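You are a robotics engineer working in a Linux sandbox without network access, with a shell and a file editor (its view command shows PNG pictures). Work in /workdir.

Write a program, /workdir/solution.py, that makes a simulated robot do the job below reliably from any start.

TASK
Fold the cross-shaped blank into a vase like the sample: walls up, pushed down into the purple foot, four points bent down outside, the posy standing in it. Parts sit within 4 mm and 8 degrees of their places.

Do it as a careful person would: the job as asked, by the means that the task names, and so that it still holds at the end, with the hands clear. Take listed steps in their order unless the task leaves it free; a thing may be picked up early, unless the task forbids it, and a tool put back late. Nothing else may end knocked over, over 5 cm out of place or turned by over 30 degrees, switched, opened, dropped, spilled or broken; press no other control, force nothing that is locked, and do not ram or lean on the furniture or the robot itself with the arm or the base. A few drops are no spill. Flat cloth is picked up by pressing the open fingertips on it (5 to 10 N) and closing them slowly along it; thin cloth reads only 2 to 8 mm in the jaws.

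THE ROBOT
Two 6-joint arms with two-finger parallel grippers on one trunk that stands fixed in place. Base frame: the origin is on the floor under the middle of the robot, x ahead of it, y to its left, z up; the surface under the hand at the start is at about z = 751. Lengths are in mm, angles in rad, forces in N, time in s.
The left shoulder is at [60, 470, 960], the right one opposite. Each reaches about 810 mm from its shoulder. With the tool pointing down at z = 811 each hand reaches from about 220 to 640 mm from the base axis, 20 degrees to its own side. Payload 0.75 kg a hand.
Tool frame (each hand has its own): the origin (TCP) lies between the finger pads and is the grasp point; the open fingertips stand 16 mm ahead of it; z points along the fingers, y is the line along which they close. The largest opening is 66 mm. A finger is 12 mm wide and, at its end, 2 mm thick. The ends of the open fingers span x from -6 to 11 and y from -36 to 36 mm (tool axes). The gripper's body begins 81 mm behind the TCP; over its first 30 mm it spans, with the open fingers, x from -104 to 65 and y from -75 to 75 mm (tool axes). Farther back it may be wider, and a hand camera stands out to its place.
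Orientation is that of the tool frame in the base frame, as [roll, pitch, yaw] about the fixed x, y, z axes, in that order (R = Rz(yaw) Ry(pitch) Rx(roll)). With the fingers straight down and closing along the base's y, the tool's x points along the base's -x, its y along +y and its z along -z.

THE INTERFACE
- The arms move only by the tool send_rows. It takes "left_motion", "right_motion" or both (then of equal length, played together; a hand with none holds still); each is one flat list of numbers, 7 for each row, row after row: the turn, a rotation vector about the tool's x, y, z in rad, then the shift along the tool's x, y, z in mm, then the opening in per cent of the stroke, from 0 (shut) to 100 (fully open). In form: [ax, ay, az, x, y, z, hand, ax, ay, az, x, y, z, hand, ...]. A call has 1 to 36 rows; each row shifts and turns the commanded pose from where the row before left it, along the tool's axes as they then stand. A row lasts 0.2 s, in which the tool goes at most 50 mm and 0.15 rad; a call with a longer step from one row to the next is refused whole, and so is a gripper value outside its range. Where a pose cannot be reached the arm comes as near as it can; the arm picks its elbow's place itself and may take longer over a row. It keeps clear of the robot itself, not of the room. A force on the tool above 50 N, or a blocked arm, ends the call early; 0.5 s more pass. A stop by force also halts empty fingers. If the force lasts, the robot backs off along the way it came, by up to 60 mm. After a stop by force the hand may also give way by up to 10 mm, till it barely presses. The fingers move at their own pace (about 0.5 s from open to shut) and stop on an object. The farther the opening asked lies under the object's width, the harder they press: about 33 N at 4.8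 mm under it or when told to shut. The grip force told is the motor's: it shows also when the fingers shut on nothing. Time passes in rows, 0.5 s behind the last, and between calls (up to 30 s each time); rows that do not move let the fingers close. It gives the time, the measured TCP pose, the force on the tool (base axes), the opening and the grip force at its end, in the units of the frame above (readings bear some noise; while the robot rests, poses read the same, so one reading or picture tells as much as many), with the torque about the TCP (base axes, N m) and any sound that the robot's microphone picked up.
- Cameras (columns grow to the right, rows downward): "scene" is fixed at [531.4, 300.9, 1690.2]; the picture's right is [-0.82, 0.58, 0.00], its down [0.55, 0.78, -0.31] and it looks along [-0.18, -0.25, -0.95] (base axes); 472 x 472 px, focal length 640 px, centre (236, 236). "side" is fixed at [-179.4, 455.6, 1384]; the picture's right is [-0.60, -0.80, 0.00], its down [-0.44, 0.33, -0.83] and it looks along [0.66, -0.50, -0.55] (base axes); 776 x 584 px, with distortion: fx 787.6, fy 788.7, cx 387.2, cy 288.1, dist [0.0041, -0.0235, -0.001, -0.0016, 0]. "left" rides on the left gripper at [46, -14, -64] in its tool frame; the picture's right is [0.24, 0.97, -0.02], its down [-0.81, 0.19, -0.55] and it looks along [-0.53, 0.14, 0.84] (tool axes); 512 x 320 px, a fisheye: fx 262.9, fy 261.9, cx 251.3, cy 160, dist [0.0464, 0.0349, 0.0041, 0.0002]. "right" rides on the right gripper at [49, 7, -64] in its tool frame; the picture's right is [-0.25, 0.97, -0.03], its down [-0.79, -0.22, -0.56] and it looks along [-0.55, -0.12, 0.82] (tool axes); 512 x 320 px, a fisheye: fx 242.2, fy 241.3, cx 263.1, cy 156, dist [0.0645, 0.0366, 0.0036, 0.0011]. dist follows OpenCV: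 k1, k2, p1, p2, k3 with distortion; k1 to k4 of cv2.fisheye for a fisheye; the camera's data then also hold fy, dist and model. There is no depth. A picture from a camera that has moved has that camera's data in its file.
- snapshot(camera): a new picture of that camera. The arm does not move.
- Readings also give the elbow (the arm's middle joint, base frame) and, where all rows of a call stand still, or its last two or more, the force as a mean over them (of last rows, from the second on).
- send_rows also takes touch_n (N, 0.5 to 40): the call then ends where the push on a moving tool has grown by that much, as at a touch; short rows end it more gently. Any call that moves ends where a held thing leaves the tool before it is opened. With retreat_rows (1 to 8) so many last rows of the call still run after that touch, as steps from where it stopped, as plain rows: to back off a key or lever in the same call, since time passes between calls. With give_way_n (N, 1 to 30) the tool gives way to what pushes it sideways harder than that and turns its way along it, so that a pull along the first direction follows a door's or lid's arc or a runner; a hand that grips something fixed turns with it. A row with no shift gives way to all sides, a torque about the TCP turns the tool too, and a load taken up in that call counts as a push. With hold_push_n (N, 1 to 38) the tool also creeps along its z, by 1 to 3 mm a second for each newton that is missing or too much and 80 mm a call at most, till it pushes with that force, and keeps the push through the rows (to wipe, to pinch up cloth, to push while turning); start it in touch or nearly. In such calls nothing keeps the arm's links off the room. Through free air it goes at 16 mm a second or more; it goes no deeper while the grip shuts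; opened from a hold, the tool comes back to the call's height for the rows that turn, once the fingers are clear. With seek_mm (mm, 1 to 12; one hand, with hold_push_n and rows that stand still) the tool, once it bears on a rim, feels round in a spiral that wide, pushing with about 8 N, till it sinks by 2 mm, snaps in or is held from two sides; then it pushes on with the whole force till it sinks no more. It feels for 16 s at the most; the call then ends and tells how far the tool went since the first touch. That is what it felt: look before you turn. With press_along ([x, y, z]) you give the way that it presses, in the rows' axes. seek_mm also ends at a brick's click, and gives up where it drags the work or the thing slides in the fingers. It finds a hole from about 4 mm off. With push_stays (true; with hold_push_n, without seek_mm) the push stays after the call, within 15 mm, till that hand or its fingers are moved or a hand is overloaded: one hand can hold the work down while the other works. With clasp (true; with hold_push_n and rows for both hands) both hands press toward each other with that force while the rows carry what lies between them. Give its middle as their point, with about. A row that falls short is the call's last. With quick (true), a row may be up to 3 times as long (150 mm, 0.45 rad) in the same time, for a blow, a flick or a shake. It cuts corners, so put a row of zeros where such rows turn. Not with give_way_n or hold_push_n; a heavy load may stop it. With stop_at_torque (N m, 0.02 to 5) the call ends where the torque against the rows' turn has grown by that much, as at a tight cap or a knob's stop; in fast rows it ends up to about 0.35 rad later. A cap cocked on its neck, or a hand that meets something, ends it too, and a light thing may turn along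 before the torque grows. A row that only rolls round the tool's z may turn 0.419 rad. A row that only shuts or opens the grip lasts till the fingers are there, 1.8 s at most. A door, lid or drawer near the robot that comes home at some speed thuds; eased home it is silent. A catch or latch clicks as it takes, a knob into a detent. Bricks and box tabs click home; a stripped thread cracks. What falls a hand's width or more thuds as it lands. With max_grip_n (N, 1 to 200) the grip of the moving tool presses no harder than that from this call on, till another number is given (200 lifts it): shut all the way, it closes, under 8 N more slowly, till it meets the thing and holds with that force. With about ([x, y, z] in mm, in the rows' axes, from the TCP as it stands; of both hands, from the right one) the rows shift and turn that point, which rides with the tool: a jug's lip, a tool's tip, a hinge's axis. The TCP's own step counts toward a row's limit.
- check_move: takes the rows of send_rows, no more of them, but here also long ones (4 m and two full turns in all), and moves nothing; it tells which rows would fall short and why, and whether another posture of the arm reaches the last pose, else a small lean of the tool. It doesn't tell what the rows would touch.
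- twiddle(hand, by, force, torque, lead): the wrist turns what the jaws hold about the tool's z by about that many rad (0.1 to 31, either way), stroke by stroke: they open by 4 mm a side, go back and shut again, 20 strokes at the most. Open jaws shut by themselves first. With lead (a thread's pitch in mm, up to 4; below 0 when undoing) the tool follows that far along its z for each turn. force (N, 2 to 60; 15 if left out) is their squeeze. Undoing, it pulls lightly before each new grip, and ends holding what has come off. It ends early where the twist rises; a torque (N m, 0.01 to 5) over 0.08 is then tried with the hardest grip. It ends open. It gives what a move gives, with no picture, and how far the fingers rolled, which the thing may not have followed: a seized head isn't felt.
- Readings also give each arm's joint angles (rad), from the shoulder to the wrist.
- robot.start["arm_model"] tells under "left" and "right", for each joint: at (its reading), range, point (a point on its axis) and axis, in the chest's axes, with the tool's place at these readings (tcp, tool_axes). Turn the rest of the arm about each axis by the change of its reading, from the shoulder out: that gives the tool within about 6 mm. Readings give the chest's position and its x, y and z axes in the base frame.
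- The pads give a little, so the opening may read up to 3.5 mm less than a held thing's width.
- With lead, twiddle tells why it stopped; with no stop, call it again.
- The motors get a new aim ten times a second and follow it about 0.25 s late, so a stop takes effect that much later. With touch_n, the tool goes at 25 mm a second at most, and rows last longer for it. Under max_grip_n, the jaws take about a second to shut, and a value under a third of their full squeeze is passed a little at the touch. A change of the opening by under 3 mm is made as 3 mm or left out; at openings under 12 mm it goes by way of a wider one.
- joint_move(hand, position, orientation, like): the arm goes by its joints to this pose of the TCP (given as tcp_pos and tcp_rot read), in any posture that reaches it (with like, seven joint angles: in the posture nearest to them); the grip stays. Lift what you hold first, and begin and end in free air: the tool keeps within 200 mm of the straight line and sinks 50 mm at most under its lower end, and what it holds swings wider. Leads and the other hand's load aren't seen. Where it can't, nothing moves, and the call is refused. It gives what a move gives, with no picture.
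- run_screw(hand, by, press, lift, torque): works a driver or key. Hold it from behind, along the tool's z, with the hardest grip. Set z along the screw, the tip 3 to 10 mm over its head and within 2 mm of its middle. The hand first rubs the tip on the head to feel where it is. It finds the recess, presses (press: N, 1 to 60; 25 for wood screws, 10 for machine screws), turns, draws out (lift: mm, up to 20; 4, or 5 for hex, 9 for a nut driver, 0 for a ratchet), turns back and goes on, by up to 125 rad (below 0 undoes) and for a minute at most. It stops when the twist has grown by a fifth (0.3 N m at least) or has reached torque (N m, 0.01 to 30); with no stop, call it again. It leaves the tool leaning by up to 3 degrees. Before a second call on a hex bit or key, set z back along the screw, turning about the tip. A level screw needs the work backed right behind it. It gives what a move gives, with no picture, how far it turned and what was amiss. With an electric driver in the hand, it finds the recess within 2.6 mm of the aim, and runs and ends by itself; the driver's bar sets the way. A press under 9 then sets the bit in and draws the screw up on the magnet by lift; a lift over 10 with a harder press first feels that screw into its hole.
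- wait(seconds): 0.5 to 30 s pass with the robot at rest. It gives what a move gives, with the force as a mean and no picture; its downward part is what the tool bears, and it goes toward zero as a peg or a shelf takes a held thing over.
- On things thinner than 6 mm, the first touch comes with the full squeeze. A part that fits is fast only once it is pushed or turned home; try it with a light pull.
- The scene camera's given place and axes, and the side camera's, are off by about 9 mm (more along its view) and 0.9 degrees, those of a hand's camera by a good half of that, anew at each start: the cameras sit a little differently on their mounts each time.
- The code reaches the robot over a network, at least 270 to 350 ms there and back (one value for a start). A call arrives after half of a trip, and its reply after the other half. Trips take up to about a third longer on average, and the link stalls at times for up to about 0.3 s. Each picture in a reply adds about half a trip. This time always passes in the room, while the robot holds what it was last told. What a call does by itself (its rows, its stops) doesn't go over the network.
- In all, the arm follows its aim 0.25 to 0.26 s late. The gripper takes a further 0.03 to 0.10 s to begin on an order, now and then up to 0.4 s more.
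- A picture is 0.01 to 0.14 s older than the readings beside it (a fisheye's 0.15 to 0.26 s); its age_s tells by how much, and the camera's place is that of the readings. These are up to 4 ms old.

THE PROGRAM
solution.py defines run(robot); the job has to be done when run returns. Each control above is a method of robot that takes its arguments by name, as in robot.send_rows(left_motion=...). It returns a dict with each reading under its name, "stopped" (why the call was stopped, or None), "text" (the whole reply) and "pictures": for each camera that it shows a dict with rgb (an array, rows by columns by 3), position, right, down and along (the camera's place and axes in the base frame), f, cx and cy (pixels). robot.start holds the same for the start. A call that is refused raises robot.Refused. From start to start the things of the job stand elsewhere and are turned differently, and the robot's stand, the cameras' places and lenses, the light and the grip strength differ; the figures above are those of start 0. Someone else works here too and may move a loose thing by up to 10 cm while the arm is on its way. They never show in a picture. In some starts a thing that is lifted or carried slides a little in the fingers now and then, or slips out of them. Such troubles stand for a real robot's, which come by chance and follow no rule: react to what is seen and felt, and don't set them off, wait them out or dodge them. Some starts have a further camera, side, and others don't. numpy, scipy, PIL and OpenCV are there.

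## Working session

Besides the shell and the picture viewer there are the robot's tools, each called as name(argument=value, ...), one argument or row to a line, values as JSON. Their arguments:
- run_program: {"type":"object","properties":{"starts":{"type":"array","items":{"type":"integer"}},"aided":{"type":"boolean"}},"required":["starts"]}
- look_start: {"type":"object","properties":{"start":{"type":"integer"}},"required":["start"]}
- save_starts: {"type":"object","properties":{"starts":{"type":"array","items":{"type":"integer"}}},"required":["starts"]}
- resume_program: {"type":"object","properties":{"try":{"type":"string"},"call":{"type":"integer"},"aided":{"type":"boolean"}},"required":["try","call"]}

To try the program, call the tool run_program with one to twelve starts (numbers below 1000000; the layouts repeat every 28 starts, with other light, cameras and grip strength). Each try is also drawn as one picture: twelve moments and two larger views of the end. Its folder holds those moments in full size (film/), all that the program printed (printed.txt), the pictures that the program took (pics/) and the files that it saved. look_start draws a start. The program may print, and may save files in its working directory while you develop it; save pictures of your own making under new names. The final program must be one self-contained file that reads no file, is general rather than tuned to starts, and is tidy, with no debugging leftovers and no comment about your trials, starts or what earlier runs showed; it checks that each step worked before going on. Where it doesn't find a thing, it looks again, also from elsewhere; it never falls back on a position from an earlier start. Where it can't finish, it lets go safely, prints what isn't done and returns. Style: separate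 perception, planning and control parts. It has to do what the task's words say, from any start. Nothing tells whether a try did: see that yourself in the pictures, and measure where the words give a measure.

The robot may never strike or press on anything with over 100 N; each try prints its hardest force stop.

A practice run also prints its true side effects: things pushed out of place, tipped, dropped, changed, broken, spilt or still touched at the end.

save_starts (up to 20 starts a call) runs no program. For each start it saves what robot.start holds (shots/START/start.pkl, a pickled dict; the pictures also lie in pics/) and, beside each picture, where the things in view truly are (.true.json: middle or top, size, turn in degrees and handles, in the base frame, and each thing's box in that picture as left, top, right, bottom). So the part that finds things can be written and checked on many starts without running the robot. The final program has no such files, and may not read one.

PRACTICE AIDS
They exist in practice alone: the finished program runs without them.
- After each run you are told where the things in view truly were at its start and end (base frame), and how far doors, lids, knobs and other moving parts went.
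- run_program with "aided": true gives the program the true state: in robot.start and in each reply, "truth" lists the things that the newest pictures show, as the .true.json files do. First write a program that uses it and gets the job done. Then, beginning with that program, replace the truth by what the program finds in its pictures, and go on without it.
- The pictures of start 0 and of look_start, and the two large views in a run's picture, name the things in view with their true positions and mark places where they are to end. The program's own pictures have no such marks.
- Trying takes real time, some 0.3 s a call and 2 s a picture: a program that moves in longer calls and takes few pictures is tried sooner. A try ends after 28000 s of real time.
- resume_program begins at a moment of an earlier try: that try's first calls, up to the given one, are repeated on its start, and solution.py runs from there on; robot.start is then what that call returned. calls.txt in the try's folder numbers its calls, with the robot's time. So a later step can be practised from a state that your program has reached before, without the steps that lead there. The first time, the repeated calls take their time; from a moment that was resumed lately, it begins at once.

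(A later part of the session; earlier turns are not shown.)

```bash
cd /workdir && cat src/20_vision* src/30_shapes*
```

```text
# ======================================================================================
# Perception: pictures, edges and least squares
# ======================================================================================

class Unknown:
    """Numbers that the pictures refine, with a Gaussian prior."""

    def __init__(self, value, spread):
        self.value = np.array(value, float)
        self.prior = self.value.copy()
        self.spread = np.broadcast_to(np.array(spread, float), self.value.shape).copy()


def pose_error(shift, angle):
    return Unknown(np.zeros(6), [shift] * 3 + [angle] * 3)


def told_pose(picture):
    """A camera's pose as its picture tells it."""
    u, _, v = np.linalg.svd(np.array([picture[k] for k in ("right", "down", "along")], float).T)
    return np.array(picture["position"], float), u @ v


def read_pose(reading, side):
    """A tool's pose as the motors tell it."""
    roll, pitch, yaw = reading[side + "_tcp_rot"]
    return np.array(reading[side + "_tcp_pos"], float), rot_z(yaw) @ rot_y(pitch) @ rot_x(roll)


class Lens:
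    def __init__(self, picture):
        self.focal = np.array([picture["f"], picture.get("fy", picture["f"])], float)
        self.centre = np.array([picture["cx"], picture["cy"]], float) - 0.5
        self.fisheye = picture.get("model") == "fisheye"
        self.dist = np.array(picture.get("dist", np.zeros(5)), float)

    def fisheye_gain(self, angle):
        k, square = self.dist, angle * angle
        return 1 + square * (k[0] + square * (k[1] + square * (k[2] + square * k[3])))

    def pixels(self, points):
        """Pixels of points given in the camera's axes."""
        if self.fisheye:
            off_axis = np.maximum(np.hypot(points[..., 0], points[..., 1]), 1e-9)
            angle = np.arctan2(off_axis, points[..., 2])
            flat = points[..., :2] * (angle * self.fisheye_gain(angle) / off_axis)[..., None]
        else:
            k1, k2, p1, p2, k3 = self.dist
            depth = np.maximum(points[..., 2], 1.0)
            x, y = points[..., 0] / depth, points[..., 1] / depth
            r2 = np.minimum(x * x + y * y, 1.0)
            gain = 1 + r2 * (k1 + r2 * (k2 + r2 * k3))
            flat = np.stack([x * gain + 2 * p1 * x * y + p2 * (r2 + 2 * x * x),
                             y * gain + 2 * p2 * x * y + p1 * (r2 + 2 * y * y)], -1)
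        return flat * self.focal + self.centre


class FixedCamera:
    """A camera in the room, which sits a little off its told pose."""

    def __init__(self, name):
        self.name = name
        self.error = pose_error(9, 0.9 * DEG)
        self.unknowns = [self.error]

    def anchor(self, picture, near):
        return told_pose(picture)

    def pose(self, told):
        return nudged(told, self.error.value)


class HandCamera:
    """A camera on a hand: both its mount and the arm's joint readings are a little off."""

    def __init__(self, side, mount):
        self.name = side
        self.told_mount = mount
        self.error = pose_error(5, 0.5 * DEG)
        self.joint_error = Unknown(np.zeros(6), np.array([1.2, 0.8, 0.8, 2.5, 2.5, 2.5]) * DEG)
        self.unknowns = [self.error, self.joint_error]

    def mount(self):
        return nudged(self.told_mount, self.error.value)

    def anchor(self, picture, near):
        """The joint readings at which a picture was taken."""
        return joint_angles(self.name, compose(told_pose(picture), invert(self.told_mount)), near)

    def pose(self, q):
        return compose(tool_pose(self.name, q + self.joint_error.value), self.mount())


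def sample(image, pixels, outside=np.nan):
    """Values of a float picture between its pixels."""
    flat = np.asarray(pixels, np.float32).reshape(-1, 2)
    padded = np.resize(flat, (len(flat) // 1024 + 1, 1024, 2))
    values = cv2.remap(image, padded[..., 0], padded[..., 1], cv2.INTER_LINEAR,
                       borderMode=cv2.BORDER_CONSTANT, borderValue=(outside,) * 4)
    values = values.reshape((-1,) + image.shape[2:])[:len(flat)]
    return values.reshape(np.shape(pixels)[:-1] + image.shape[2:])


def colour_maps(rgb):
    """How well each pixel fits each colour (0 to 1), judged against the table's white."""
    logs = np.log(cv2.GaussianBlur(rgb, (0, 0), 0.8) + 12)
    tones = np.dstack([logs.mean(2), (logs[..., 0] + logs[..., 2]) / 2 - logs[..., 1],
                       logs[..., 2] - logs[..., 0]])
    some = tones[::3, ::3].reshape(-1, 3)
    grey = some[(np.abs(some[:, 1]) < 0.11) & (np.abs(some[:, 2]) < 0.3)]
    grey = grey if len(grey) > 100 else some
    white = np.median(grey[grey[:, 0] > np.percentile(grey[:, 0], 95) - 0.3], axis=0)
    light, magenta, blue = np.moveaxis(tones - white, 2, 0)
    plain = ramp(np.abs(magenta + 0.02), 0.2, 0.12)
    lilac = ramp(magenta, 0.04, 0.09) * ramp(magenta, 0.33, 0.26) * ramp(blue, -0.3, -0.18)
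    lilac = cv2.morphologyEx(lilac, cv2.MORPH_OPEN, np.ones((3, 3), np.uint8))
    lilac = cv2.morphologyEx(lilac, cv2.MORPH_CLOSE, np.ones((5, 5), np.uint8))
    glare = ramp(rgb.max(2), 240, 252) * ramp(rgb.min(2), 170, 200)
    return {
        "board": ramp(light, -0.25, -0.42) * ramp(light, -1.35, -1.1) * plain * ramp(blue, -0.25, -0.15),
        "table": ramp(light, -0.55, -0.35) * ramp(np.abs(magenta), 0.1, 0.06),
        "dark": ramp(light, -0.25, -0.45) * plain,
        "black": ramp(light, -0.9, -1.15) * plain,
        "lilac": lilac,
        "card": np.maximum(lilac, 0.7 * glare),
        "purple": ramp(magenta, 0.24, 0.34) * ramp(blue, -0.18, -0.05),
        "pink": ramp(magenta, 0.2, 0.3) * ramp(blue, -0.15, -0.25) * ramp(blue, -0.9, -0.75),
        "green": ramp(magenta, -0.17, -0.28) * ramp(blue - 1.7 * magenta, -0.05, 0.1),
        "yellow": ramp(magenta, -0.1, -0.18) * ramp(blue - 1.7 * magenta, -0.02, -0.15),
    }


THING_COLOURS = ("lilac", "purple", "pink", "green", "yellow")


class View:
    """One picture with its camera's geometry."""

    def __init__(self, camera, picture, near=None, gap=None):
        self.camera = camera
        self.lens = Lens(picture)
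        self.anchor = camera.anchor(picture, near)
        self.gap = gap
        self.rgb = cv2.GaussianBlur(np.asarray(picture["rgb"], np.float32), (0, 0), 0.6)
        self.chroma = (self.rgb @ np.float32([1, -2, 1]))[..., None]
        self.maps = colour_maps(self.rgb)
        self.coloured = np.minimum(sum(self.maps[colour] for colour in THING_COLOURS), 1)
        self.clear = np.ones(self.rgb.shape[:2], np.float32)
        self.play = pose_error(0.5, 0.12 * DEG) if gap is not None else pose_error(0.8, 1e-6)
        self.unknowns = camera.unknowns + [self.play]

    def pose(self):
        return nudged(self.camera.pose(self.anchor), self.play.value)

    def project(self, points):
        return self.lens.pixels(unplace(self.pose(), points))

    def hide(self, points, radius):
        """Mark the pixels that are covered by balls round points."""
        sizes = radius * self.lens.focal[0] / length(points - self.pose()[0])
        for (u, v), size in zip(np.clip(self.project(points), -3000, 3000), sizes):
            cv2.circle(self.clear, (int(u), int(v)), int(size) + 1, 0, -1)

    def evidence(self, colour):
        """A map with 1 where a colour shows, -1 where background does, 0 where it may be hidden."""
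        own = self.maps[colour]
        return (own - (1 - own) * (1 - self.coloured)) * self.clear


def edge_samples(edges, step):
    """Points along edges (start, end, a point inside); each with one ahead and one inward."""
    start, end, inner = np.moveaxis(np.reshape(edges, (-1, 3, 3)), 1, 0)
    counts = np.maximum(length(end - start) // step, 1).astype(int)
    edge = np.repeat(np.arange(len(counts)), counts)
    shares = (np.arange(len(edge)) - (np.cumsum(counts) - counts)[edge] + 0.5) / counts[edge]
    points = start[edge] + shares[:, None] * (end - start)[edge]
    return np.stack([points, points + 0.2 * unit(end - start)[edge],
                     points + 0.2 * unit(inner[edge] - points)], 1)


class Outline:
    """The edges of one shape as found in one view, within `span` pixels of where expected."""

    NOISE = 0.6

    def __init__(self, view, shape, span):
        self.view, self.shape, self.span = view, shape, span
        self.unknowns = shape.depends_on(view)
        samples = shape.rim(view)
        at, ahead, inward = np.moveaxis(shape.pixels(view, samples), 1, 0)
        normals = unit(ahead - at)[:, ::-1] * [1, -1]
        normals *= np.where(((inward - at) * normals).sum(1) > 0, -1, 1)[:, None]
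        image, inside, outside, unhidden = shape.looks(view)
        in_sight = (sample(unhidden, at - 2.5 * normals, 0) > 0.5) & (sample(unhidden, at + 4 * normals, 0) > 0.5)
        at, normals, self.expected = at[in_sight], normals[in_sight], samples[in_sight, 0]
        rows, offsets = self.steps(at, normals, image, inside, outside)
        self.points, self.normals = self.expected[rows], normals[rows]
        self.pixels = at[rows] + self.normals * offsets[:, None]

    def steps(self, at, normals, image, inside, outside):
        """Which samples have a step from `inside` to `outside` along their normal, and how far off."""
        offsets = np.arange(-self.span - 3, self.span + 3.1, 0.5)
        line = at[:, None] + normals[:, None] * offsets[:, None]
        colours = sample(image, line)
        contrast = length(colours[:, 3:-7] - colours[:, 7:-3])
        before, here, after = contrast[:, :-2], contrast[:, 1:-1], contrast[:, 2:]
        fitting = sample(inside, line[:, 1:-11], 0) * sample(outside, line[:, 11:-1], 0)
        peak = (here >= before) & (here > after) & (here > 8) & (fitting > 0.35)
        score = np.where(peak, fitting * np.sqrt(here), 0) / (1 + 0.5 * (offsets[6:-6] / self.span) ** 2)
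        rows = np.flatnonzero(score.max(1) > 0)
        best = rows, score[rows].argmax(1)
        fine = (before[best] - after[best]) / (before[best] - 2 * here[best] + after[best]) / 4
        return rows, offsets[6:-6][best[1]] + fine

    def misfit(self):
        """Distances in pixels between the shape's edges and the found ones."""
        return ((self.shape.pixels(self.view, self.points) - self.pixels) * self.normals).sum(1)

    def matches(self, tolerance=1.2):
        return int((np.abs(self.misfit()) < tolerance).sum())


def merit(outlines, tolerance=1.2):
    """Edge points found where the shapes have them, less half of those in sight that are not."""
    return sum(1.5 * outline.matches(tolerance) - 0.5 * len(outline.expected) for outline in outlines)


def support(outlines):
    """Share of the edge points in sight that were found where the shapes have them."""
    return sum(o.matches() for o in outlines) / max(sum(len(o.expected) for o in outlines), 40)


def adjust(outlines, free, rounds=3):
    """Robust Gauss-Newton fit of the free unknowns."""
    ends = np.cumsum([len(u.value) for u in free])
    columns = {id(u): np.arange(end - len(u.value), end) for u, end in zip(free, ends)}
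    spread = np.concatenate([u.spread for u in free])
    for _ in range(rounds):
        normal = np.eye(len(spread))
        slope = np.concatenate([u.value - u.prior for u in free]) / spread
        for outline in outlines:
            own = [u for u in outline.unknowns if id(u) in columns]
            if not own or not len(outline.points):
                continue
            misfit, jacobian = outline.misfit(), []
            for unknown in own:
                for i, step in enumerate(unknown.spread * 1e-4):
                    unknown.value[i] += step
                    jacobian.append((outline.misfit() - misfit) * 1e4)
                    unknown.value[i] -= step
            weight = 1 / (1 + (misfit / max(0.5, outline.span / 5)) ** 2) / Outline.NOISE**2
            jacobian, index = np.array(jacobian), np.concatenate([columns[id(u)] for u in own])
            normal[np.ix_(index, index)] += (jacobian * weight) @ jacobian.T
            slope[index] += (jacobian * weight) @ misfit
        change = np.linalg.solve(normal, slope) * spread
        for unknown in free:
            unknown.value -= change[columns[id(unknown)]]


def fit(pairs, free, spans=(10, 5, 3), earlier=()):
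    """Fit unknowns to (view, shape) pairs and earlier outlines, seeking edges in ever narrower bands."""
    for span in spans:
        outlines = [Outline(view, shape, span) for view, shape in pairs]
        adjust([*outlines, *earlier], free)
    return outlines


# ======================================================================================
# Perception: the shapes of the things
# ======================================================================================

class Solid:
    """A convex body, for the edges that bound it as seen from a point."""

    def __init__(self, *corners):
        self.corners = np.concatenate(corners)
        self.middle = self.corners.mean(0)
        hull = ConvexHull(self.corners)
        self.planes = hull.equations
        self.edges = np.array([[face, other, *np.delete(hull.simplices[face], k)]
                               for face, others in enumerate(hull.neighbors)
                               for k, other in enumerate(others) if face < other])

    def contour(self, eye):
        facing = self.planes @ np.append(eye, 1) > 0
        ends = self.edges[facing[self.edges[:, 0]] != facing[self.edges[:, 1]], 2:]
        return [(a, b, self.middle) for a, b in self.corners[ends]]


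def inward_as_seen(samples, eye):
    """For edge samples, the inward direction that is square to the edge and the line of sight."""
    at, ahead, inward = np.moveaxis(samples, 1, 0)
    across = unit(np.cross(ahead - at, at - eye))
    return across * np.sign(((inward - at) * across).sum(1))[:, None]


def spots_in(corners):
    """A few points well inside a convex part, its middle first."""
    middle = np.mean(corners, axis=0)
    return np.vstack([middle, middle + 0.7 * (corners[::len(corners) // 13 + 1] - middle)])


class Shape:
    """A thing at a position, with a yaw and a lean (a level rotation vector)."""

    NAME, COLOUR = "", ""
    STEP = 3.0
    SHORTLIST = 300
    MIDDLE, VIEW_DISTANCE = 30 * UP, 220.0
    PERIOD = 2 * np.pi
    SPREAD = (30, 30, 15, 15 * DEG, 2 * DEG, 2 * DEG)
    SOLIDS = ()

    def __init__(self, pose=ORIGIN):
        self.where = Unknown(np.zeros(6), self.SPREAD)
        self.unknowns = [self.where]
        self.put(pose)

    def put(self, pose):
        """Take a pose as the best guess."""
        axis = np.cross(UP, pose[1][:, 2])
        lean = unit(axis) * np.arctan2(length(axis), pose[1][2, 2])
        self.where.value[:] = self.where.prior[:] = [*pose[0], bearing((turn(-lean) @ pose[1])[:, 0]), *lean[:2]]

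    def restore(self, values):
        for unknown, value in zip(self.unknowns, values):
            unknown.value[:] = unknown.prior[:] = value

    @property
    def position(self):
        return self.where.value[:3].copy()

    @property
    def yaw(self):
        return self.where.value[3]

    @property
    def lean(self):
        return length(self.where.value[4:])

    def pose(self):
        return self.position, turn([*self.where.value[4:], 0]) @ rot_z(self.yaw)

    def world(self, points):
        return place(self.pose(), points)

    def pixels(self, view, points):
        return view.project(self.world(points))

    def depends_on(self, view):
        return view.unknowns + self.unknowns

    def rim(self, view):
        """Edge samples along the outline that a view should show."""
        eye = unplace(self.pose(), view.pose()[0])
        return edge_samples([edge for solid in self.SOLIDS for edge in solid.contour(eye)], self.STEP)

    def looks(self, view):
        """The picture in which edges are sought, and maps of inside, outside and unhidden."""
        own = view.maps[self.COLOUR]
        return view.chroma, own, (1 - own) * view.clear, (1 - view.coloured + own) * view.clear

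    def hull(self):
        """Its outermost points, in its own axes."""
        return self.SOLIDS[0].corners

    def stances(self):
        """The ways in which it can rest on a level top: a rotation and its origin's height."""
        return [(np.eye(3), 0.0)]


class Board(Shape):
    """The folding board; its origin is the middle of its top and its y runs along it."""

    NAME, STEP = "board", 10.0
    SPREAD = (30, 30, 15, 15 * DEG, 0.02 * DEG, 0.02 * DEG)
    HALF = np.array([100.0, 290.0])
    THICKNESS, STAND_HEIGHT, STAND_HALF = 8.0, 30.0, 25.0
    SOLIDS = (Solid(grid([-100.2, 100.2], [-290.7, 290.7], [-7.5, -1.5])),)

    def looks(self, view):
        return view.rgb, view.maps["dark"] * view.clear, view.maps["table"], (1 - view.coloured) * view.clear

    def margin(self, points):
        """How far points lie inside its edge."""
        return (self.HALF - np.abs(unplace(self.pose(), points)[..., :2])).min(-1)


class Foot(Shape):
    """The purple foot; its origin is the middle of its underside."""

    NAME, COLOUR, STEP, PERIOD = "foot", "purple", 2.5, QUARTER
    HEIGHT, RIM, SEAT = 37.0, 31.4, 4.0
    SOLIDS = (Solid(four_ways([[RIM, RIM, HEIGHT], [39, 0, 15], [30.5, 30.5, 0]])),)

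    def spots(self):
        """Points of each colour, in its own axes."""
        return [("purple", spots_in(self.SOLIDS[0].corners))]


class Posy(Shape):
    """The posy; its origin is the middle of its underside and its y is across the flat leaf."""

    NAME, COLOUR = "posy", "green"
    MIDDLE, VIEW_DISTANCE = 85 * UP, 235.0
    RADIUS, HEIGHT = 23.1, 172.0
    STUMP = Solid(ring(18, 0), ring(RADIUS, 7.5), ring(RADIUS, 35.3))
    LEAF = Solid(grid([-8.1, 8.1], [-2.5, 2.5], [105, 150]), grid([-0.4, 0.4], [-2.5, 2.5], [HEIGHT]))
    SOLIDS = (STUMP, LEAF)
    FLOWERS = np.array([[-29.5, 18.2, 120], [1.6, -32.2, 113], [29.1, 17.8, 120.5]])

    @property
    def lies(self):
        return self.lean > 30 * DEG

    def spots(self):
        leaf = grid([0], [0], np.linspace(60, 160, 6))
        flowers = self.FLOWERS[:, None] + ring(7, 0, 3)
        return [("green", np.vstack([spots_in(self.STUMP.corners), leaf])),
                ("pink", flowers[0]), ("yellow", np.vstack(flowers[1:]))]

    def hull(self):
        return np.vstack([self.STUMP.corners, self.LEAF.corners, *(self.FLOWERS[:, None] + ring(19, -8, 6))])

    def stances(self):
        lying = [(rot_y(-84 * DEG) @ rot_z(-bearing(flower)), self.RADIUS) for flower in self.FLOWERS]
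        return super().stances() + lying


class Sample(Shape):
    """The finished sample on its plinth."""

    NAME, COLOUR, PERIOD = "sample", "purple", QUARTER
    PLINTH, HEIGHT = 19.0, 195.0
    SOLIDS = (Solid(Foot.SOLIDS[0].corners + PLINTH * UP),)

    def spots(self):
        return [("purple", spots_in(self.SOLIDS[0].corners)), ("card", ring(42, 92, 8)),
                ("green", grid([0], [0], np.linspace(110, 185, 8)))]


class Card(Shape):
    """The blank: a base with four walls, each with a point. Its origin is the middle of the base.

    A point on it is given as x and y in a panel's axes, and that panel's number.
    """

    NAME, COLOUR, STEP, PERIOD = "blank", "card", 4.0, QUARTER
    SHORTLIST = 1200
    MIDDLE, VIEW_DISTANCE = 40 * UP, 235.0
    HALF, WALL, POINT = 25.6, 74.4, 31.0
    PANELS = ([[(0, -HALF), (WALL, -HALF), (WALL, HALF), (0, HALF)]] * 4
              + [[(0, -24.5), (10, -24.5), (POINT, 0), (10, 24.5), (0, 24.5)]] * 4
              + [[(-HALF, -HALF), (HALF, -HALF), (HALF, HALF), (-HALF, HALF)]])

    def __init__(self):
        super().__init__()
        self.bends = Unknown(np.zeros(8), 4 * DEG)
        self.unknowns.append(self.bends)
        self.corners = [np.array([(*corner, n) for corner in panel]) for n, panel in enumerate(self.PANELS)]
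        self.samples = edge_samples([(a, b, panel.mean(0)) for panel in self.corners
                                     for a, b in zip(panel, np.roll(panel, 1, 0))], self.STEP)

    @property
    def walls(self):
        """How far each wall is raised."""
        return self.bends.value[:4]

    @property
    def points(self):
        """How far each point is bent outward from its wall."""
        return self.bends.value[4:]

    def bend(self, hinges, angle):
        """Take an angle as the best guess for some hinges (0 to 3 walls, 4 to 7 points)."""
        self.bends.value[hinges] = self.bends.prior[hinges] = angle

    @classmethod
    def wall_frame(cls, wall, angle):
        """A wall's axes: at the middle of its hinge, x along the wall and z off its inner face."""
        return cls.HALF * heading(wall * QUARTER), rot_z(wall * QUARTER) @ rot_y(-angle)

    def frames(self):
        walls = [self.wall_frame(wall, angle) for wall, angle in enumerate(self.walls)]
        points = [compose(wall, ([self.WALL, 0, 0], rot_y(angle))) for wall, angle in zip(walls, self.points)]
        return walls + points + [(np.zeros(3), np.eye(3))]

    def folded(self, points):
        """Points on the panels in the base's axes."""
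        origins, rots = (np.array(part)[np.rint(points[..., 2]).astype(int)] for part in zip(*self.frames()))
        return origins + (rots[..., :2] @ points[..., :2, None])[..., 0]

    def pixels(self, view, points):
        return super().pixels(view, self.folded(points))

    def covers(self, eye, rays):
        """Which rays from a point meet the card (all in the base's axes)."""
        met = np.zeros(len(rays), bool)
        for frame, panel in zip(self.frames(), self.corners):
            start, ways = unplace(frame, eye), rays @ frame[1]
            x, y = (start[:2] - ways[:, :2] * start[2] / (ways[:, 2:] + 1e-12)).T[..., None] - panel.T[:2, None]
            side = np.roll(panel, -1, 0) - panel
            met |= (side[:, 0] * y > side[:, 1] * x).all(1)
        return met

    def rim(self, view):
        eye = unplace(self.pose(), view.pose()[0])
        samples = self.folded(self.samples)
        rays, pixel = unit(samples[:, 0] - eye), inward_as_seen(samples, eye) / view.lens.focal[0]
        within, beside, beyond = (self.covers(eye, rays + count * pixel) for count in (4, -1, -5))
        return self.samples[within & ~beside & ~beyond]

    def looks(self, view):
        _, inside, _, unhidden = super().looks(view)
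        return view.rgb, inside, (1 - view.maps["lilac"]) * view.clear, unhidden

    def spots(self):
        return [("card", self.folded(np.vstack([spots_in(panel) for panel in self.corners[::-1]])))]

    def hull(self):
        return self.folded(self.samples[::4, 0])

    def stances(self):
        tilts = (0, 20 * DEG, max(self.walls.min(), 10 * DEG))
        return [(rot_y(tilt) @ rot_z(wall * QUARTER), self.HALF * np.sin(tilt))
                for tilt in tilts for wall in range(4 if tilt and np.ptp(self.walls) > 20 * DEG else 1)]


class Fingers:
    """The hand's own fingers as its camera sees them, given in the tool's axes."""

    def rim(self, view, step=1.5):
        eye = view.camera.mount()[0]
        ends = [Solid(*(finger_cut(cut, view.gap, sign) for cut in FINGER_CUTS[:2])) for sign in (1, -1)]
        return edge_samples([(a, b, inner) for end in ends for a, b, inner in end.contour(eye)
                             if max(a[2], b[2]) > 0], step)

    def looks(self, view):
        return view.rgb, view.maps["black"], 1 - view.maps["black"], np.ones_like(view.clear)

    def pixels(self, view, points):
        return view.lens.pixels(unplace(view.camera.mount(), points))

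    def depends_on(self, view):
        return [view.camera.error]

    def mask(self, view):
        """Mark the pixels that the fingers cover."""
        covered = np.zeros(view.clear.shape, np.uint8)
        cuts = np.concatenate([np.linspace(a, b, 4, endpoint=False) for a, b in zip(FINGER_CUTS, FINGER_CUTS[1:])])
        for sign in (1, -1):
            pixels = self.pixels(view, np.array([finger_cut(cut, view.gap, sign, 3) for cut in cuts]))
            pixels = np.round(np.clip(pixels, -3000, 3000)).astype(np.int32)
            for pair in zip(pixels, pixels[1:]):
                cv2.fillConvexPoly(covered, cv2.convexHull(np.concatenate(pair)), 1)
        view.clear = 1 - cv2.dilate(covered, np.ones((7, 7), np.uint8)).astype(np.float32)


FINGERS = Fingers()
```

```bash
cd /workdir && cat src/35_find* src/40_control*
```

```text
# ======================================================================================
# Perception: finding the things
# ======================================================================================

TABLE_HEIGHT = 751.0


def spot_board(view):
    """The board's rough pose from one view, or None."""
    cell, height = 5.0, TABLE_HEIGHT + Board.THICKNESS
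    xs, ys, steps = np.arange(120, 820, cell), np.arange(-640, 640, cell), np.arange(-69, 70) * cell
    area = grid(xs, ys, [height]).reshape(len(xs), len(ys), 3)
    plan = sample((view.maps["board"] - view.maps["table"]) * view.clear, view.project(area), 0)
    matches = []
    for yaw in np.arange(-90, 90, 2.5) * DEG:
        beyond = -Board((np.zeros(3), rot_z(yaw))).margin(grid(steps, steps, [0])).reshape(len(steps), -1)
        inside, around = (beyond < 0) & (beyond > -35), (beyond > 0) & (beyond < 25)
        scores = cv2.filter2D(plan, -1, inside / inside.sum() - around / around.sum())
        matches.append((scores.max(), area.reshape(-1, 3)[scores.argmax()], rot_z(yaw)))
    score, *pose = max(matches, key=lambda match: match[0])
    return Board(pose) if score > 0.6 else None


def probes(thing, views):
    """For each view and each of a thing's colours: the view, its evidence, and the points of that colour."""
    return [(view, view.evidence(colour), points) for colour, points in thing.spots() for view in views]


def likeness(probed, positions, rot):
    """How well the views show a thing's colours if it is turned by `rot` and put at each position."""
    return np.mean([sample(evidence, view.project(positions[:, None] + points @ rot.T), 0).mean(1)
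                    for view, evidence, points in probed], axis=0)


def likely_poses(thing, views, floor, stances, sweep, count=1):
    """The best few distinct poses of a thing on one of the `floor` points, turned within `sweep`."""
    whole, found = probes(thing, views), []
    core = [(view, evidence, points[:1]) for view, evidence, points in whole[:len(views)]]
    for (stance, height), yaw in itertools.product(stances, np.arange(-sweep / 2, sweep / 2, 7.5 * DEG)):
        rot, positions = rot_z(yaw) @ stance, floor + height * UP
        positions = positions[np.argsort(-likeness(core, positions, rot))[:thing.SHORTLIST]]
        scores = likeness(whole, positions, rot)
        found += [(scores[i], positions[i], rot) for i in np.argsort(-scores)[:30]]
    poses = []
    for _, position, rot in sorted(found, key=lambda entry: -entry[0]):
        if all(length(position - p) > 25 or rot[:, 2] @ r[:, 2] < 0.8 for p, r in poses):
            poses.append((position, rot))
        if len(poses) == count:
            break
    return poses


class Fitting:
    """The result of fitting a thing's outline to views, beginning at a guessed pose."""

    def __init__(self, thing, views, guess, hinges=()):
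        self.thing = thing
        before = [unknown.value.copy() for unknown in thing.unknowns]
        thing.put(guess)
        free = thing.unknowns + [view.play for view in views]
        for unknown in free:
            unknown.value[:] = unknown.prior
        pairs = [(view, thing) for view in views]
        if len(hinges):
            fit(pairs, [thing.where], (10, 5))
            for hinge in hinges:
                self.scan(views, hinge)
        outlines = fit(pairs, free)
        self.values = [unknown.value.copy() for unknown in thing.unknowns]
        self.support = support(outlines)
        position, rot = self.pose = thing.pose()
        self.score = self.support * likeness(probes(thing, views), position[None], rot)[0]
        thing.restore(before)

    def scan(self, views, hinge):
        """Set a hinge of the card to the angle at which the most edges are found."""
        def edges_found(angle):
            self.thing.bend(hinge, angle)
            return merit([Outline(view, self.thing, 4) for view in views], 4)

        self.thing.bend(hinge, max(np.arange(0, 100 if hinge < 4 else 130, 4 if hinge < 4 else 9) * DEG,
                                   key=edges_found))


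class Scene:
    """What is known of the things on the table."""

    def __init__(self, board, card):
        self.board, self.card, self.stand = board, card, card.position
        self.foot, self.posy, self.sample = Foot(), Posy(), Sample()
        self.loose = (self.foot, self.card, self.posy)
        # Things that must be measured again, each with those of its hinges that may have moved.
        self.doubtful = {}

    @classmethod
    def begun_from(cls, view):
        """The board and the flat blank on its stand as one view shows them, or None."""
        board, card = spot_board(view), Card()
        if not board:
            return None
        tops = board.world(grid(np.arange(-90, 91, 6), np.arange(-276, 277, 6), [Board.STAND_HEIGHT]))
        fitting = Fitting(card, [view], *likely_poses(card, [view], tops, card.stances(), QUARTER))
        card.put(fitting.pose)
        return cls(board, card) if fitting.support > 0.5 else None

    def floor(self, points):
        """Points dropped onto the board or the table."""
        heights = self.board.position[2] - Board.THICKNESS * (self.board.margin(points) < -12)
        return np.concatenate([points[..., :2], heights[..., None]], -1)

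    @staticmethod
    def unmoved(thing, views):
        """Whether views show a thing where it is thought to be, or too little of that place to tell."""
        outlines = [Outline(view, thing, 4) for view in views]
        return merit(outlines, 3) > 0.4 * sum(len(outline.expected) for outline in outlines) - 12

    def track(self, thing, views, hinges):
        """Fittings of a thing that is about where it is thought to be."""
        position, rot = thing.pose()
        nearby = position + grid(np.arange(-20, 21, 5), np.arange(-20, 21, 5), [0])
        guesses = [(position, rot)] + likely_poses(thing, views, nearby, [(rot, 0)], thing.PERIOD)
        return [Fitting(thing, views, guess, hinges) for guess in guesses]

    def search(self, thing, views, hinges):
        """Fittings of a thing that may rest anywhere on the board or round it."""
        floor = self.floor(self.board.world(grid(np.arange(-200, 321, 8), np.arange(-440, 441, 8), [0])))
        if thing is not self.sample:
            floor = floor[length(floor - self.sample.position) > 65]
        if thing is self.card:
            for top in (self.stand, self.foot.position + 25 * UP):
                floor[length((floor - top)[:, :2]) < 35, 2] = top[2]
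        guesses = likely_poses(thing, views, floor, thing.stances(), 2 * np.pi, 3)
        return [Fitting(thing, views, guess, hinges) for guess in guesses]

    def locate(self, thing, views, anywhere=True):
        """Bring a thing's pose up to date, with what stands in it; tells whether the views show it."""
        hinges = self.doubtful.get(thing, ())
        fittings = self.track(thing, views, hinges) if thing.position.any() else []
        if anywhere and not any(fitting.support > 0.6 for fitting in fittings):
            fittings += self.search(thing, views, hinges)
        best = max(fittings, key=lambda fitting: fitting.score)
        self.last = best
        if best.support < 0.45:
            return False
        self.move(thing, best.pose)
        thing.restore(best.values)
        return True

    def load(self, thing):
        """A thing with all that is carried along with it."""
        return self.together(thing) if thing is self.foot else [thing]

    def move(self, thing, pose):
        """Take a pose as the best guess for a thing; its load goes along."""
        change = compose(pose, invert(thing.pose()))
        for part in self.load(thing):
            part.put(compose(change, part.pose()))

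    def height_in_foot(self, thing):
        return thing.position[2] - self.foot.position[2]

    def in_foot(self, thing):
        x, y, z = unplace(self.foot.pose(), thing.position)
        return bool(thing.position.any()) and np.hypot(x, y) < 15 and z < Foot.HEIGHT + 8

    def together(self, thing):
        """The things that form one piece with a thing, the foot first."""
        piece = [other for other in self.loose if self.in_foot(other)]
        return piece if thing in piece else [thing]

    def doubt(self, thing, hinges=()):
        self.doubtful[thing] = sorted({*self.doubtful.get(thing, ()), *hinges})


# ======================================================================================
# Perception: calibration
# ======================================================================================

def seat_camera(view):
    """Find how a hand's camera sits on its mount from where a view shows the fingers."""
    eye, rot = view.camera.mount()
    samples = FINGERS.rim(view, 3)
    samples = samples[samples[:, 0, 2] > -20]
    at, inward = samples[:, 0], inward_as_seen(samples, eye)
    best = np.zeros(3)
    for step, count, margin in ((2.0, 9, 1.5), (0.6, 3, 0.7)):
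        shifts = np.arange(-count, count + 1) * step
        tries = best + grid(shifts, shifts, shifts)
        inner, outer = (view.lens.pixels((at + offset * inward - eye) @ rot - tries[:, None])
                        for offset in (margin, -margin))
        best = tries[(sample(view.maps["black"], inner, 0) - sample(view.maps["black"], outer, 0)).sum(1).argmax()]
    view.camera.error.value[:3] += best
    fit([(view, FINGERS)], [view.camera.error], (5, 3))
    FINGERS.mask(view)


def aim_roughly(view, scene, reach):
    """Turn a view by up to `reach` until the board and the blank lie where it shows them."""
    spots = scene.board.world(grid(np.arange(-130, 131, 20), np.arange(-320, 321, 20), [0]))
    on_board = scene.board.margin(spots) > 0
    contrast = view.maps["board"] - view.maps["table"]
    signs = [(spots[on_board], contrast * (1 - view.coloured)), (spots[~on_board], -contrast),
             (scene.card.world(scene.card.spots()[0][1]), 3 * view.evidence("card"))]
    best = np.zeros(3)
    for step, count in ((reach / 7, 7), (reach / 18, 2)):
        tilts = np.arange(-count, count + 1) * step
        tries = best + grid(tilts, tilts, np.array([-2.5, 0, 2.5]) * step)
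        turns = np.array([turn(vector) for vector in tries])
        scores = sum(sample(image * view.clear, view.lens.pixels(unplace(view.pose(), points) @ turns), 0).sum(1)
                     for points, image in signs)
        best = tries[scores.argmax()]
    view.play.value[3:] += best


class Calibration:
    """Fits the errors of cameras and joint readings together with the things' poses."""

    def __init__(self, scene):
        self.scene, self.views, self.outlines = scene, [], []
        self.things = [scene.board, scene.card]

    def count(self, camera):
        return sum(view.camera is camera for view in self.views)

    def pairs(self, views):
        return [(view, shape) for view in views for shape in self.things + [FINGERS] * (view.gap is not None)]

    def unknowns(self, views):
        return [thing.where for thing in self.things] + list(dict.fromkeys(u for v in views for u in v.unknowns))

    def add(self, views):
        for view in views:
            self.add_view(view)
            self.scene.stand = self.scene.card.position

    def add_view(self, view):
        """Take in a view, unless the board and the blank cannot be made out in it."""
        free = self.unknowns(self.views + [view])
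        before = [unknown.value.copy() for unknown in free]
        first = self.count(view.camera) == 0
        if first and view.gap is not None:
            seat_camera(view)
        aim_roughly(view, self.scene, (3 if view.gap is None else 10 if first else 6) * DEG)
        outlines = fit(self.pairs([view]), free, (12, 6, 3), self.outlines)
        self.last = support(outlines[:2])
        if support(outlines[:2]) > 0.4:
            self.views.append(view)
            self.outlines += outlines
        else:
            for unknown, value in zip(free, before):
                unknown.value[:] = value

    def refine(self, things):
        """Fit all views anew, with further things in them."""
        self.things += things
        self.outlines = fit(self.pairs(self.views), self.unknowns(self.views), (4, 3))
        self.scene.stand = self.scene.card.position


# ======================================================================================
# Control
# ======================================================================================

class Arm:
    """One arm. It takes true tool poses and makes up for reading errors and joint friction."""

    FRICTION = np.array([0.33, 0.58, 0.55, 0.15, 0.13, 0.3]) * DEG
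    MAX_ROWS = 36

    def __init__(self, rig, side):
        self.rig, self.side = rig, side
        start = rig.robot.start
        self.command = read_pose(start, side)
        picture = start["pictures"].get(side) or rig.picture(side)
        self.camera = HandCamera(side, compose(invert(self.command), told_pose(picture)))
        self.opening = min(self.gap, FULL_GAP)
        # How far each joint's command must lead its reading to move it down (0) or up (1).
        self.lead = np.array([-self.FRICTION, self.FRICTION])
        self.give = np.zeros(6)

    @property
    def gap(self):
        return self.rig.reading[self.side + "_finger_gap"]

    def readings(self):
        coarse = np.delete(self.rig.reading[self.side + "_joint angles"], 2) * JOINT_SIGNS[self.side]
        if abs(coarse[4]) < 0.1:
            return coarse
        return joint_angles(self.side, read_pose(self.rig.reading, self.side), coarse)

    def joints(self):
        return self.readings() + self.camera.joint_error.value

    def pose(self):
        return tool_pose(self.side, self.joints())

    def posture(self, pose, near=None):
        """The joint angles that bring the tool to a pose, or as near as it reaches."""
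        return joint_angles(self.side, within_reach(self.side, pose), self.joints() if near is None else near)

    def strain(self):
        """Each joint's command less its reading."""
        readings = self.readings()
        return joint_angles(self.side, self.command, readings) - readings

    def send(self, commands, openings, **options):
        """Play motor poses as rows."""
        rows = []
        for command, opening in zip(commands, openings):
            shift, rot = compose(invert(self.command), command)
            pieces = int(max(length(shift) / 48, length(turn_vector(rot)) / 0.145)) + 1
            for left in range(pieces, 0, -1):
                step = blend(self.command, command, 1 / left)
                shift, rot = compose(invert(self.command), step)
                rows.append([*turn_vector(rot), *shift, np.clip(100 * opening / FULL_GAP, 0, 100)])
                self.command = step
            self.command, self.opening = command, opening
        for first in range(0, len(rows), self.MAX_ROWS):
            motion = [float(x) for row in rows[first:first + self.MAX_ROWS] for x in row]
            reply = self.rig.call("send_rows", **{self.side + "_motion": motion}, **options)
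            if reply["stopped"] or "out of reach" in reply["text"]:
                self.command = read_pose(reply, self.side)
                raise Setback(f"the {self.side} arm stopped: {reply['stopped'] or 'out of reach'}")

    def drive(self, postures, openings=None, learn=False, push=0.0):
        """Go through true postures, one to a row, with each command leading by the friction."""
        before = self.readings()
        wanted = np.array(postures) - self.camera.joint_error.value
        lead, turning_point = np.clip(self.strain() - self.give, *self.lead), before.copy()
        self.give = joint_give(self.side, postures[-1], -push * UP)
        way, run = np.zeros(6, int), np.zeros(6)
        commands = []
        for q in wanted:
            step = np.where(np.abs(q - turning_point) > 0.04 * DEG, q - turning_point, 0)
            moving = step != 0
            run = np.where(step * run < 0, step, run + step)
            way[moving], turning_point[moving] = step[moving] > 0, q[moving]
            lead[moving] = self.lead[way, np.arange(6)][moving]
            if not commands:
                commands.append(tool_pose(self.side, before + lead + self.give))
            commands.append(tool_pose(self.side, turning_point + lead + self.give))
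        openings = [self.opening] * len(wanted) if openings is None else list(openings)
        self.send(commands, [self.opening] + openings)
        if learn:
            short = np.clip(turning_point - self.readings(), -0.5 * DEG, 0.5 * DEG) * (run != 0)
            self.lead += 0.4 * short
            self.lead[way, np.arange(6)] += 0.45 * short
            band = np.clip((self.lead[1] - self.lead[0]) / 2, 0.4 * self.FRICTION, 1.8 * self.FRICTION)
            self.lead = self.lead.mean(0) + np.array([-band, band])

    def follow(self, steps, speed=60.0, learn=False):
        """Move straight through (pose, opening) steps, at `speed` mm a second, easing into the last."""
        poses, openings = zip(*in_between([(self.pose(), self.opening), *steps], 0.2 * speed))
        postures = [self.joints()]
        for pose in poses[1:]:
            postures.append(self.posture(pose, postures[-1]))
            if joint_room(postures[-1]) < -0.16 or pose_distance(tool_pose(self.side, postures[-1]), pose) > 10:
                raise Setback(f"the way of the {self.side} arm leads out of its reach")
        self.drive(eased(postures), eased(openings), learn)

    def settle(self, pose, tolerance=0.8):
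        """Correct the tool in free air until it is at the pose."""
        for _ in range(5):
            position, rot = self.pose()
            if length(position - pose[0]) < tolerance and length(turn_vector(rot.T @ pose[1])) < tolerance * DEG:
                break
            self.drive([self.posture(pose)], learn=True)

    def move(self, pose, speed=60.0, tolerance=0.8):
        self.follow([(pose, self.opening)], speed, learn=True)
        self.settle(pose, tolerance)

    def sink(self, pose, limit):
        """Go down toward a pose in short steps, pushing harder (up to `limit` N) where it is held up."""
        push = 0.0
        for _ in range(60):
            height = self.pose()[0][2]
            if height < pose[0][2] + 0.5 or push > limit:
                break
            lower = shifted(pose, max(height - 2 - pose[0][2], 0) * UP)
            self.drive([self.posture(lower)], push=push)
            gone = height - self.pose()[0][2]
            push = push + 2.5 if gone < 1 else max(push - 1.5 * (gone > 3.5), 0)

    def back_off(self, distance):
        """Draw the tool back along its fingers, as well as the reach allows."""
        start, path = self.pose(), [self.joints()]
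        for way in np.arange(10, distance + 1, 10):
            path.append(self.posture(backed(start, way), path[-1]))
        self.drive(eased(path))

    def swing(self, *postures, pace=1.0):
        """Move by the joints through free air."""
        path = [self.joints()]
        for goal in postures:
            for q in [*wrist_crossing(path[-1], goal), goal]:
                shift = length(tool_pose(self.side, q)[0] - tool_pose(self.side, path[-1])[0])
                rows = int(max(shift / 35, np.abs(q - path[-1]).max() / 0.13) / pace) + 1
                path += list(np.linspace(path[-1], q, rows + 1)[1:])
        self.drive(eased(path))

    def grip(self, opening, force=None, rows=3):
        options = {} if force is None else {"max_grip_n": force}
        self.send([self.command] * rows, [opening] * rows, **options)

    def look(self):
        view = View(self.camera, self.rig.picture(self.side), self.readings(), self.gap)
        FINGERS.mask(view)
        return view


def wrist_crossing(a, b):
    """Waypoints that keep the rolling joints still while the wrist passes through straight."""
    if a[4] * b[4] >= 0:
        return []
    straight, band = a[4] / (a[4] - b[4]), 0.2 / abs(a[4] - b[4])
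    ends = [a + np.clip(straight + side * band, 0, 1) * (b - a) for side in (-1, 1)]
    for q in ends:
        q[3::2] = (a + straight * (b - a))[3::2]
    return ends


def eased(path):
    """A path without its first point, and with its last step spread over three rows."""
    last = path[-1] - path[-2]
    return list(path[1:-1]) + [path[-1] - share * last for share in (0.4, 0.1, 0.0)]


class Rig:
    """The robot with its arms and cameras."""

    def __init__(self, robot):
        self.robot, self.reading = robot, robot.start
        self.arms = {side: Arm(self, side) for side in SIDES}
        self.cameras = [FixedCamera(name) for name in ("scene", "side")
                        if name == "scene" or name in robot.start["pictures"]]

    def call(self, control, **arguments):
        try:
            self.reading = getattr(self.robot, control)(**arguments)
        except self.robot.Refused as refusal:
            raise Setback(f"{control} was refused: {refusal}") from refusal
        return self.reading

    def picture(self, name):
        return self.robot.snapshot(camera=name)["pictures"][name]

    def overviews(self):
        """New views from the cameras in the room, with the arms marked in them."""
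        views = [View(camera, self.picture(camera.name)) for camera in self.cameras]
        for view, arm in itertools.product(views, self.arms.values()):
            view.hide(place(arm.pose(), hand_points(arm.gap)), 13)
            view.hide(link_points(arm.side, arm.joints()), 27)
        return views
```

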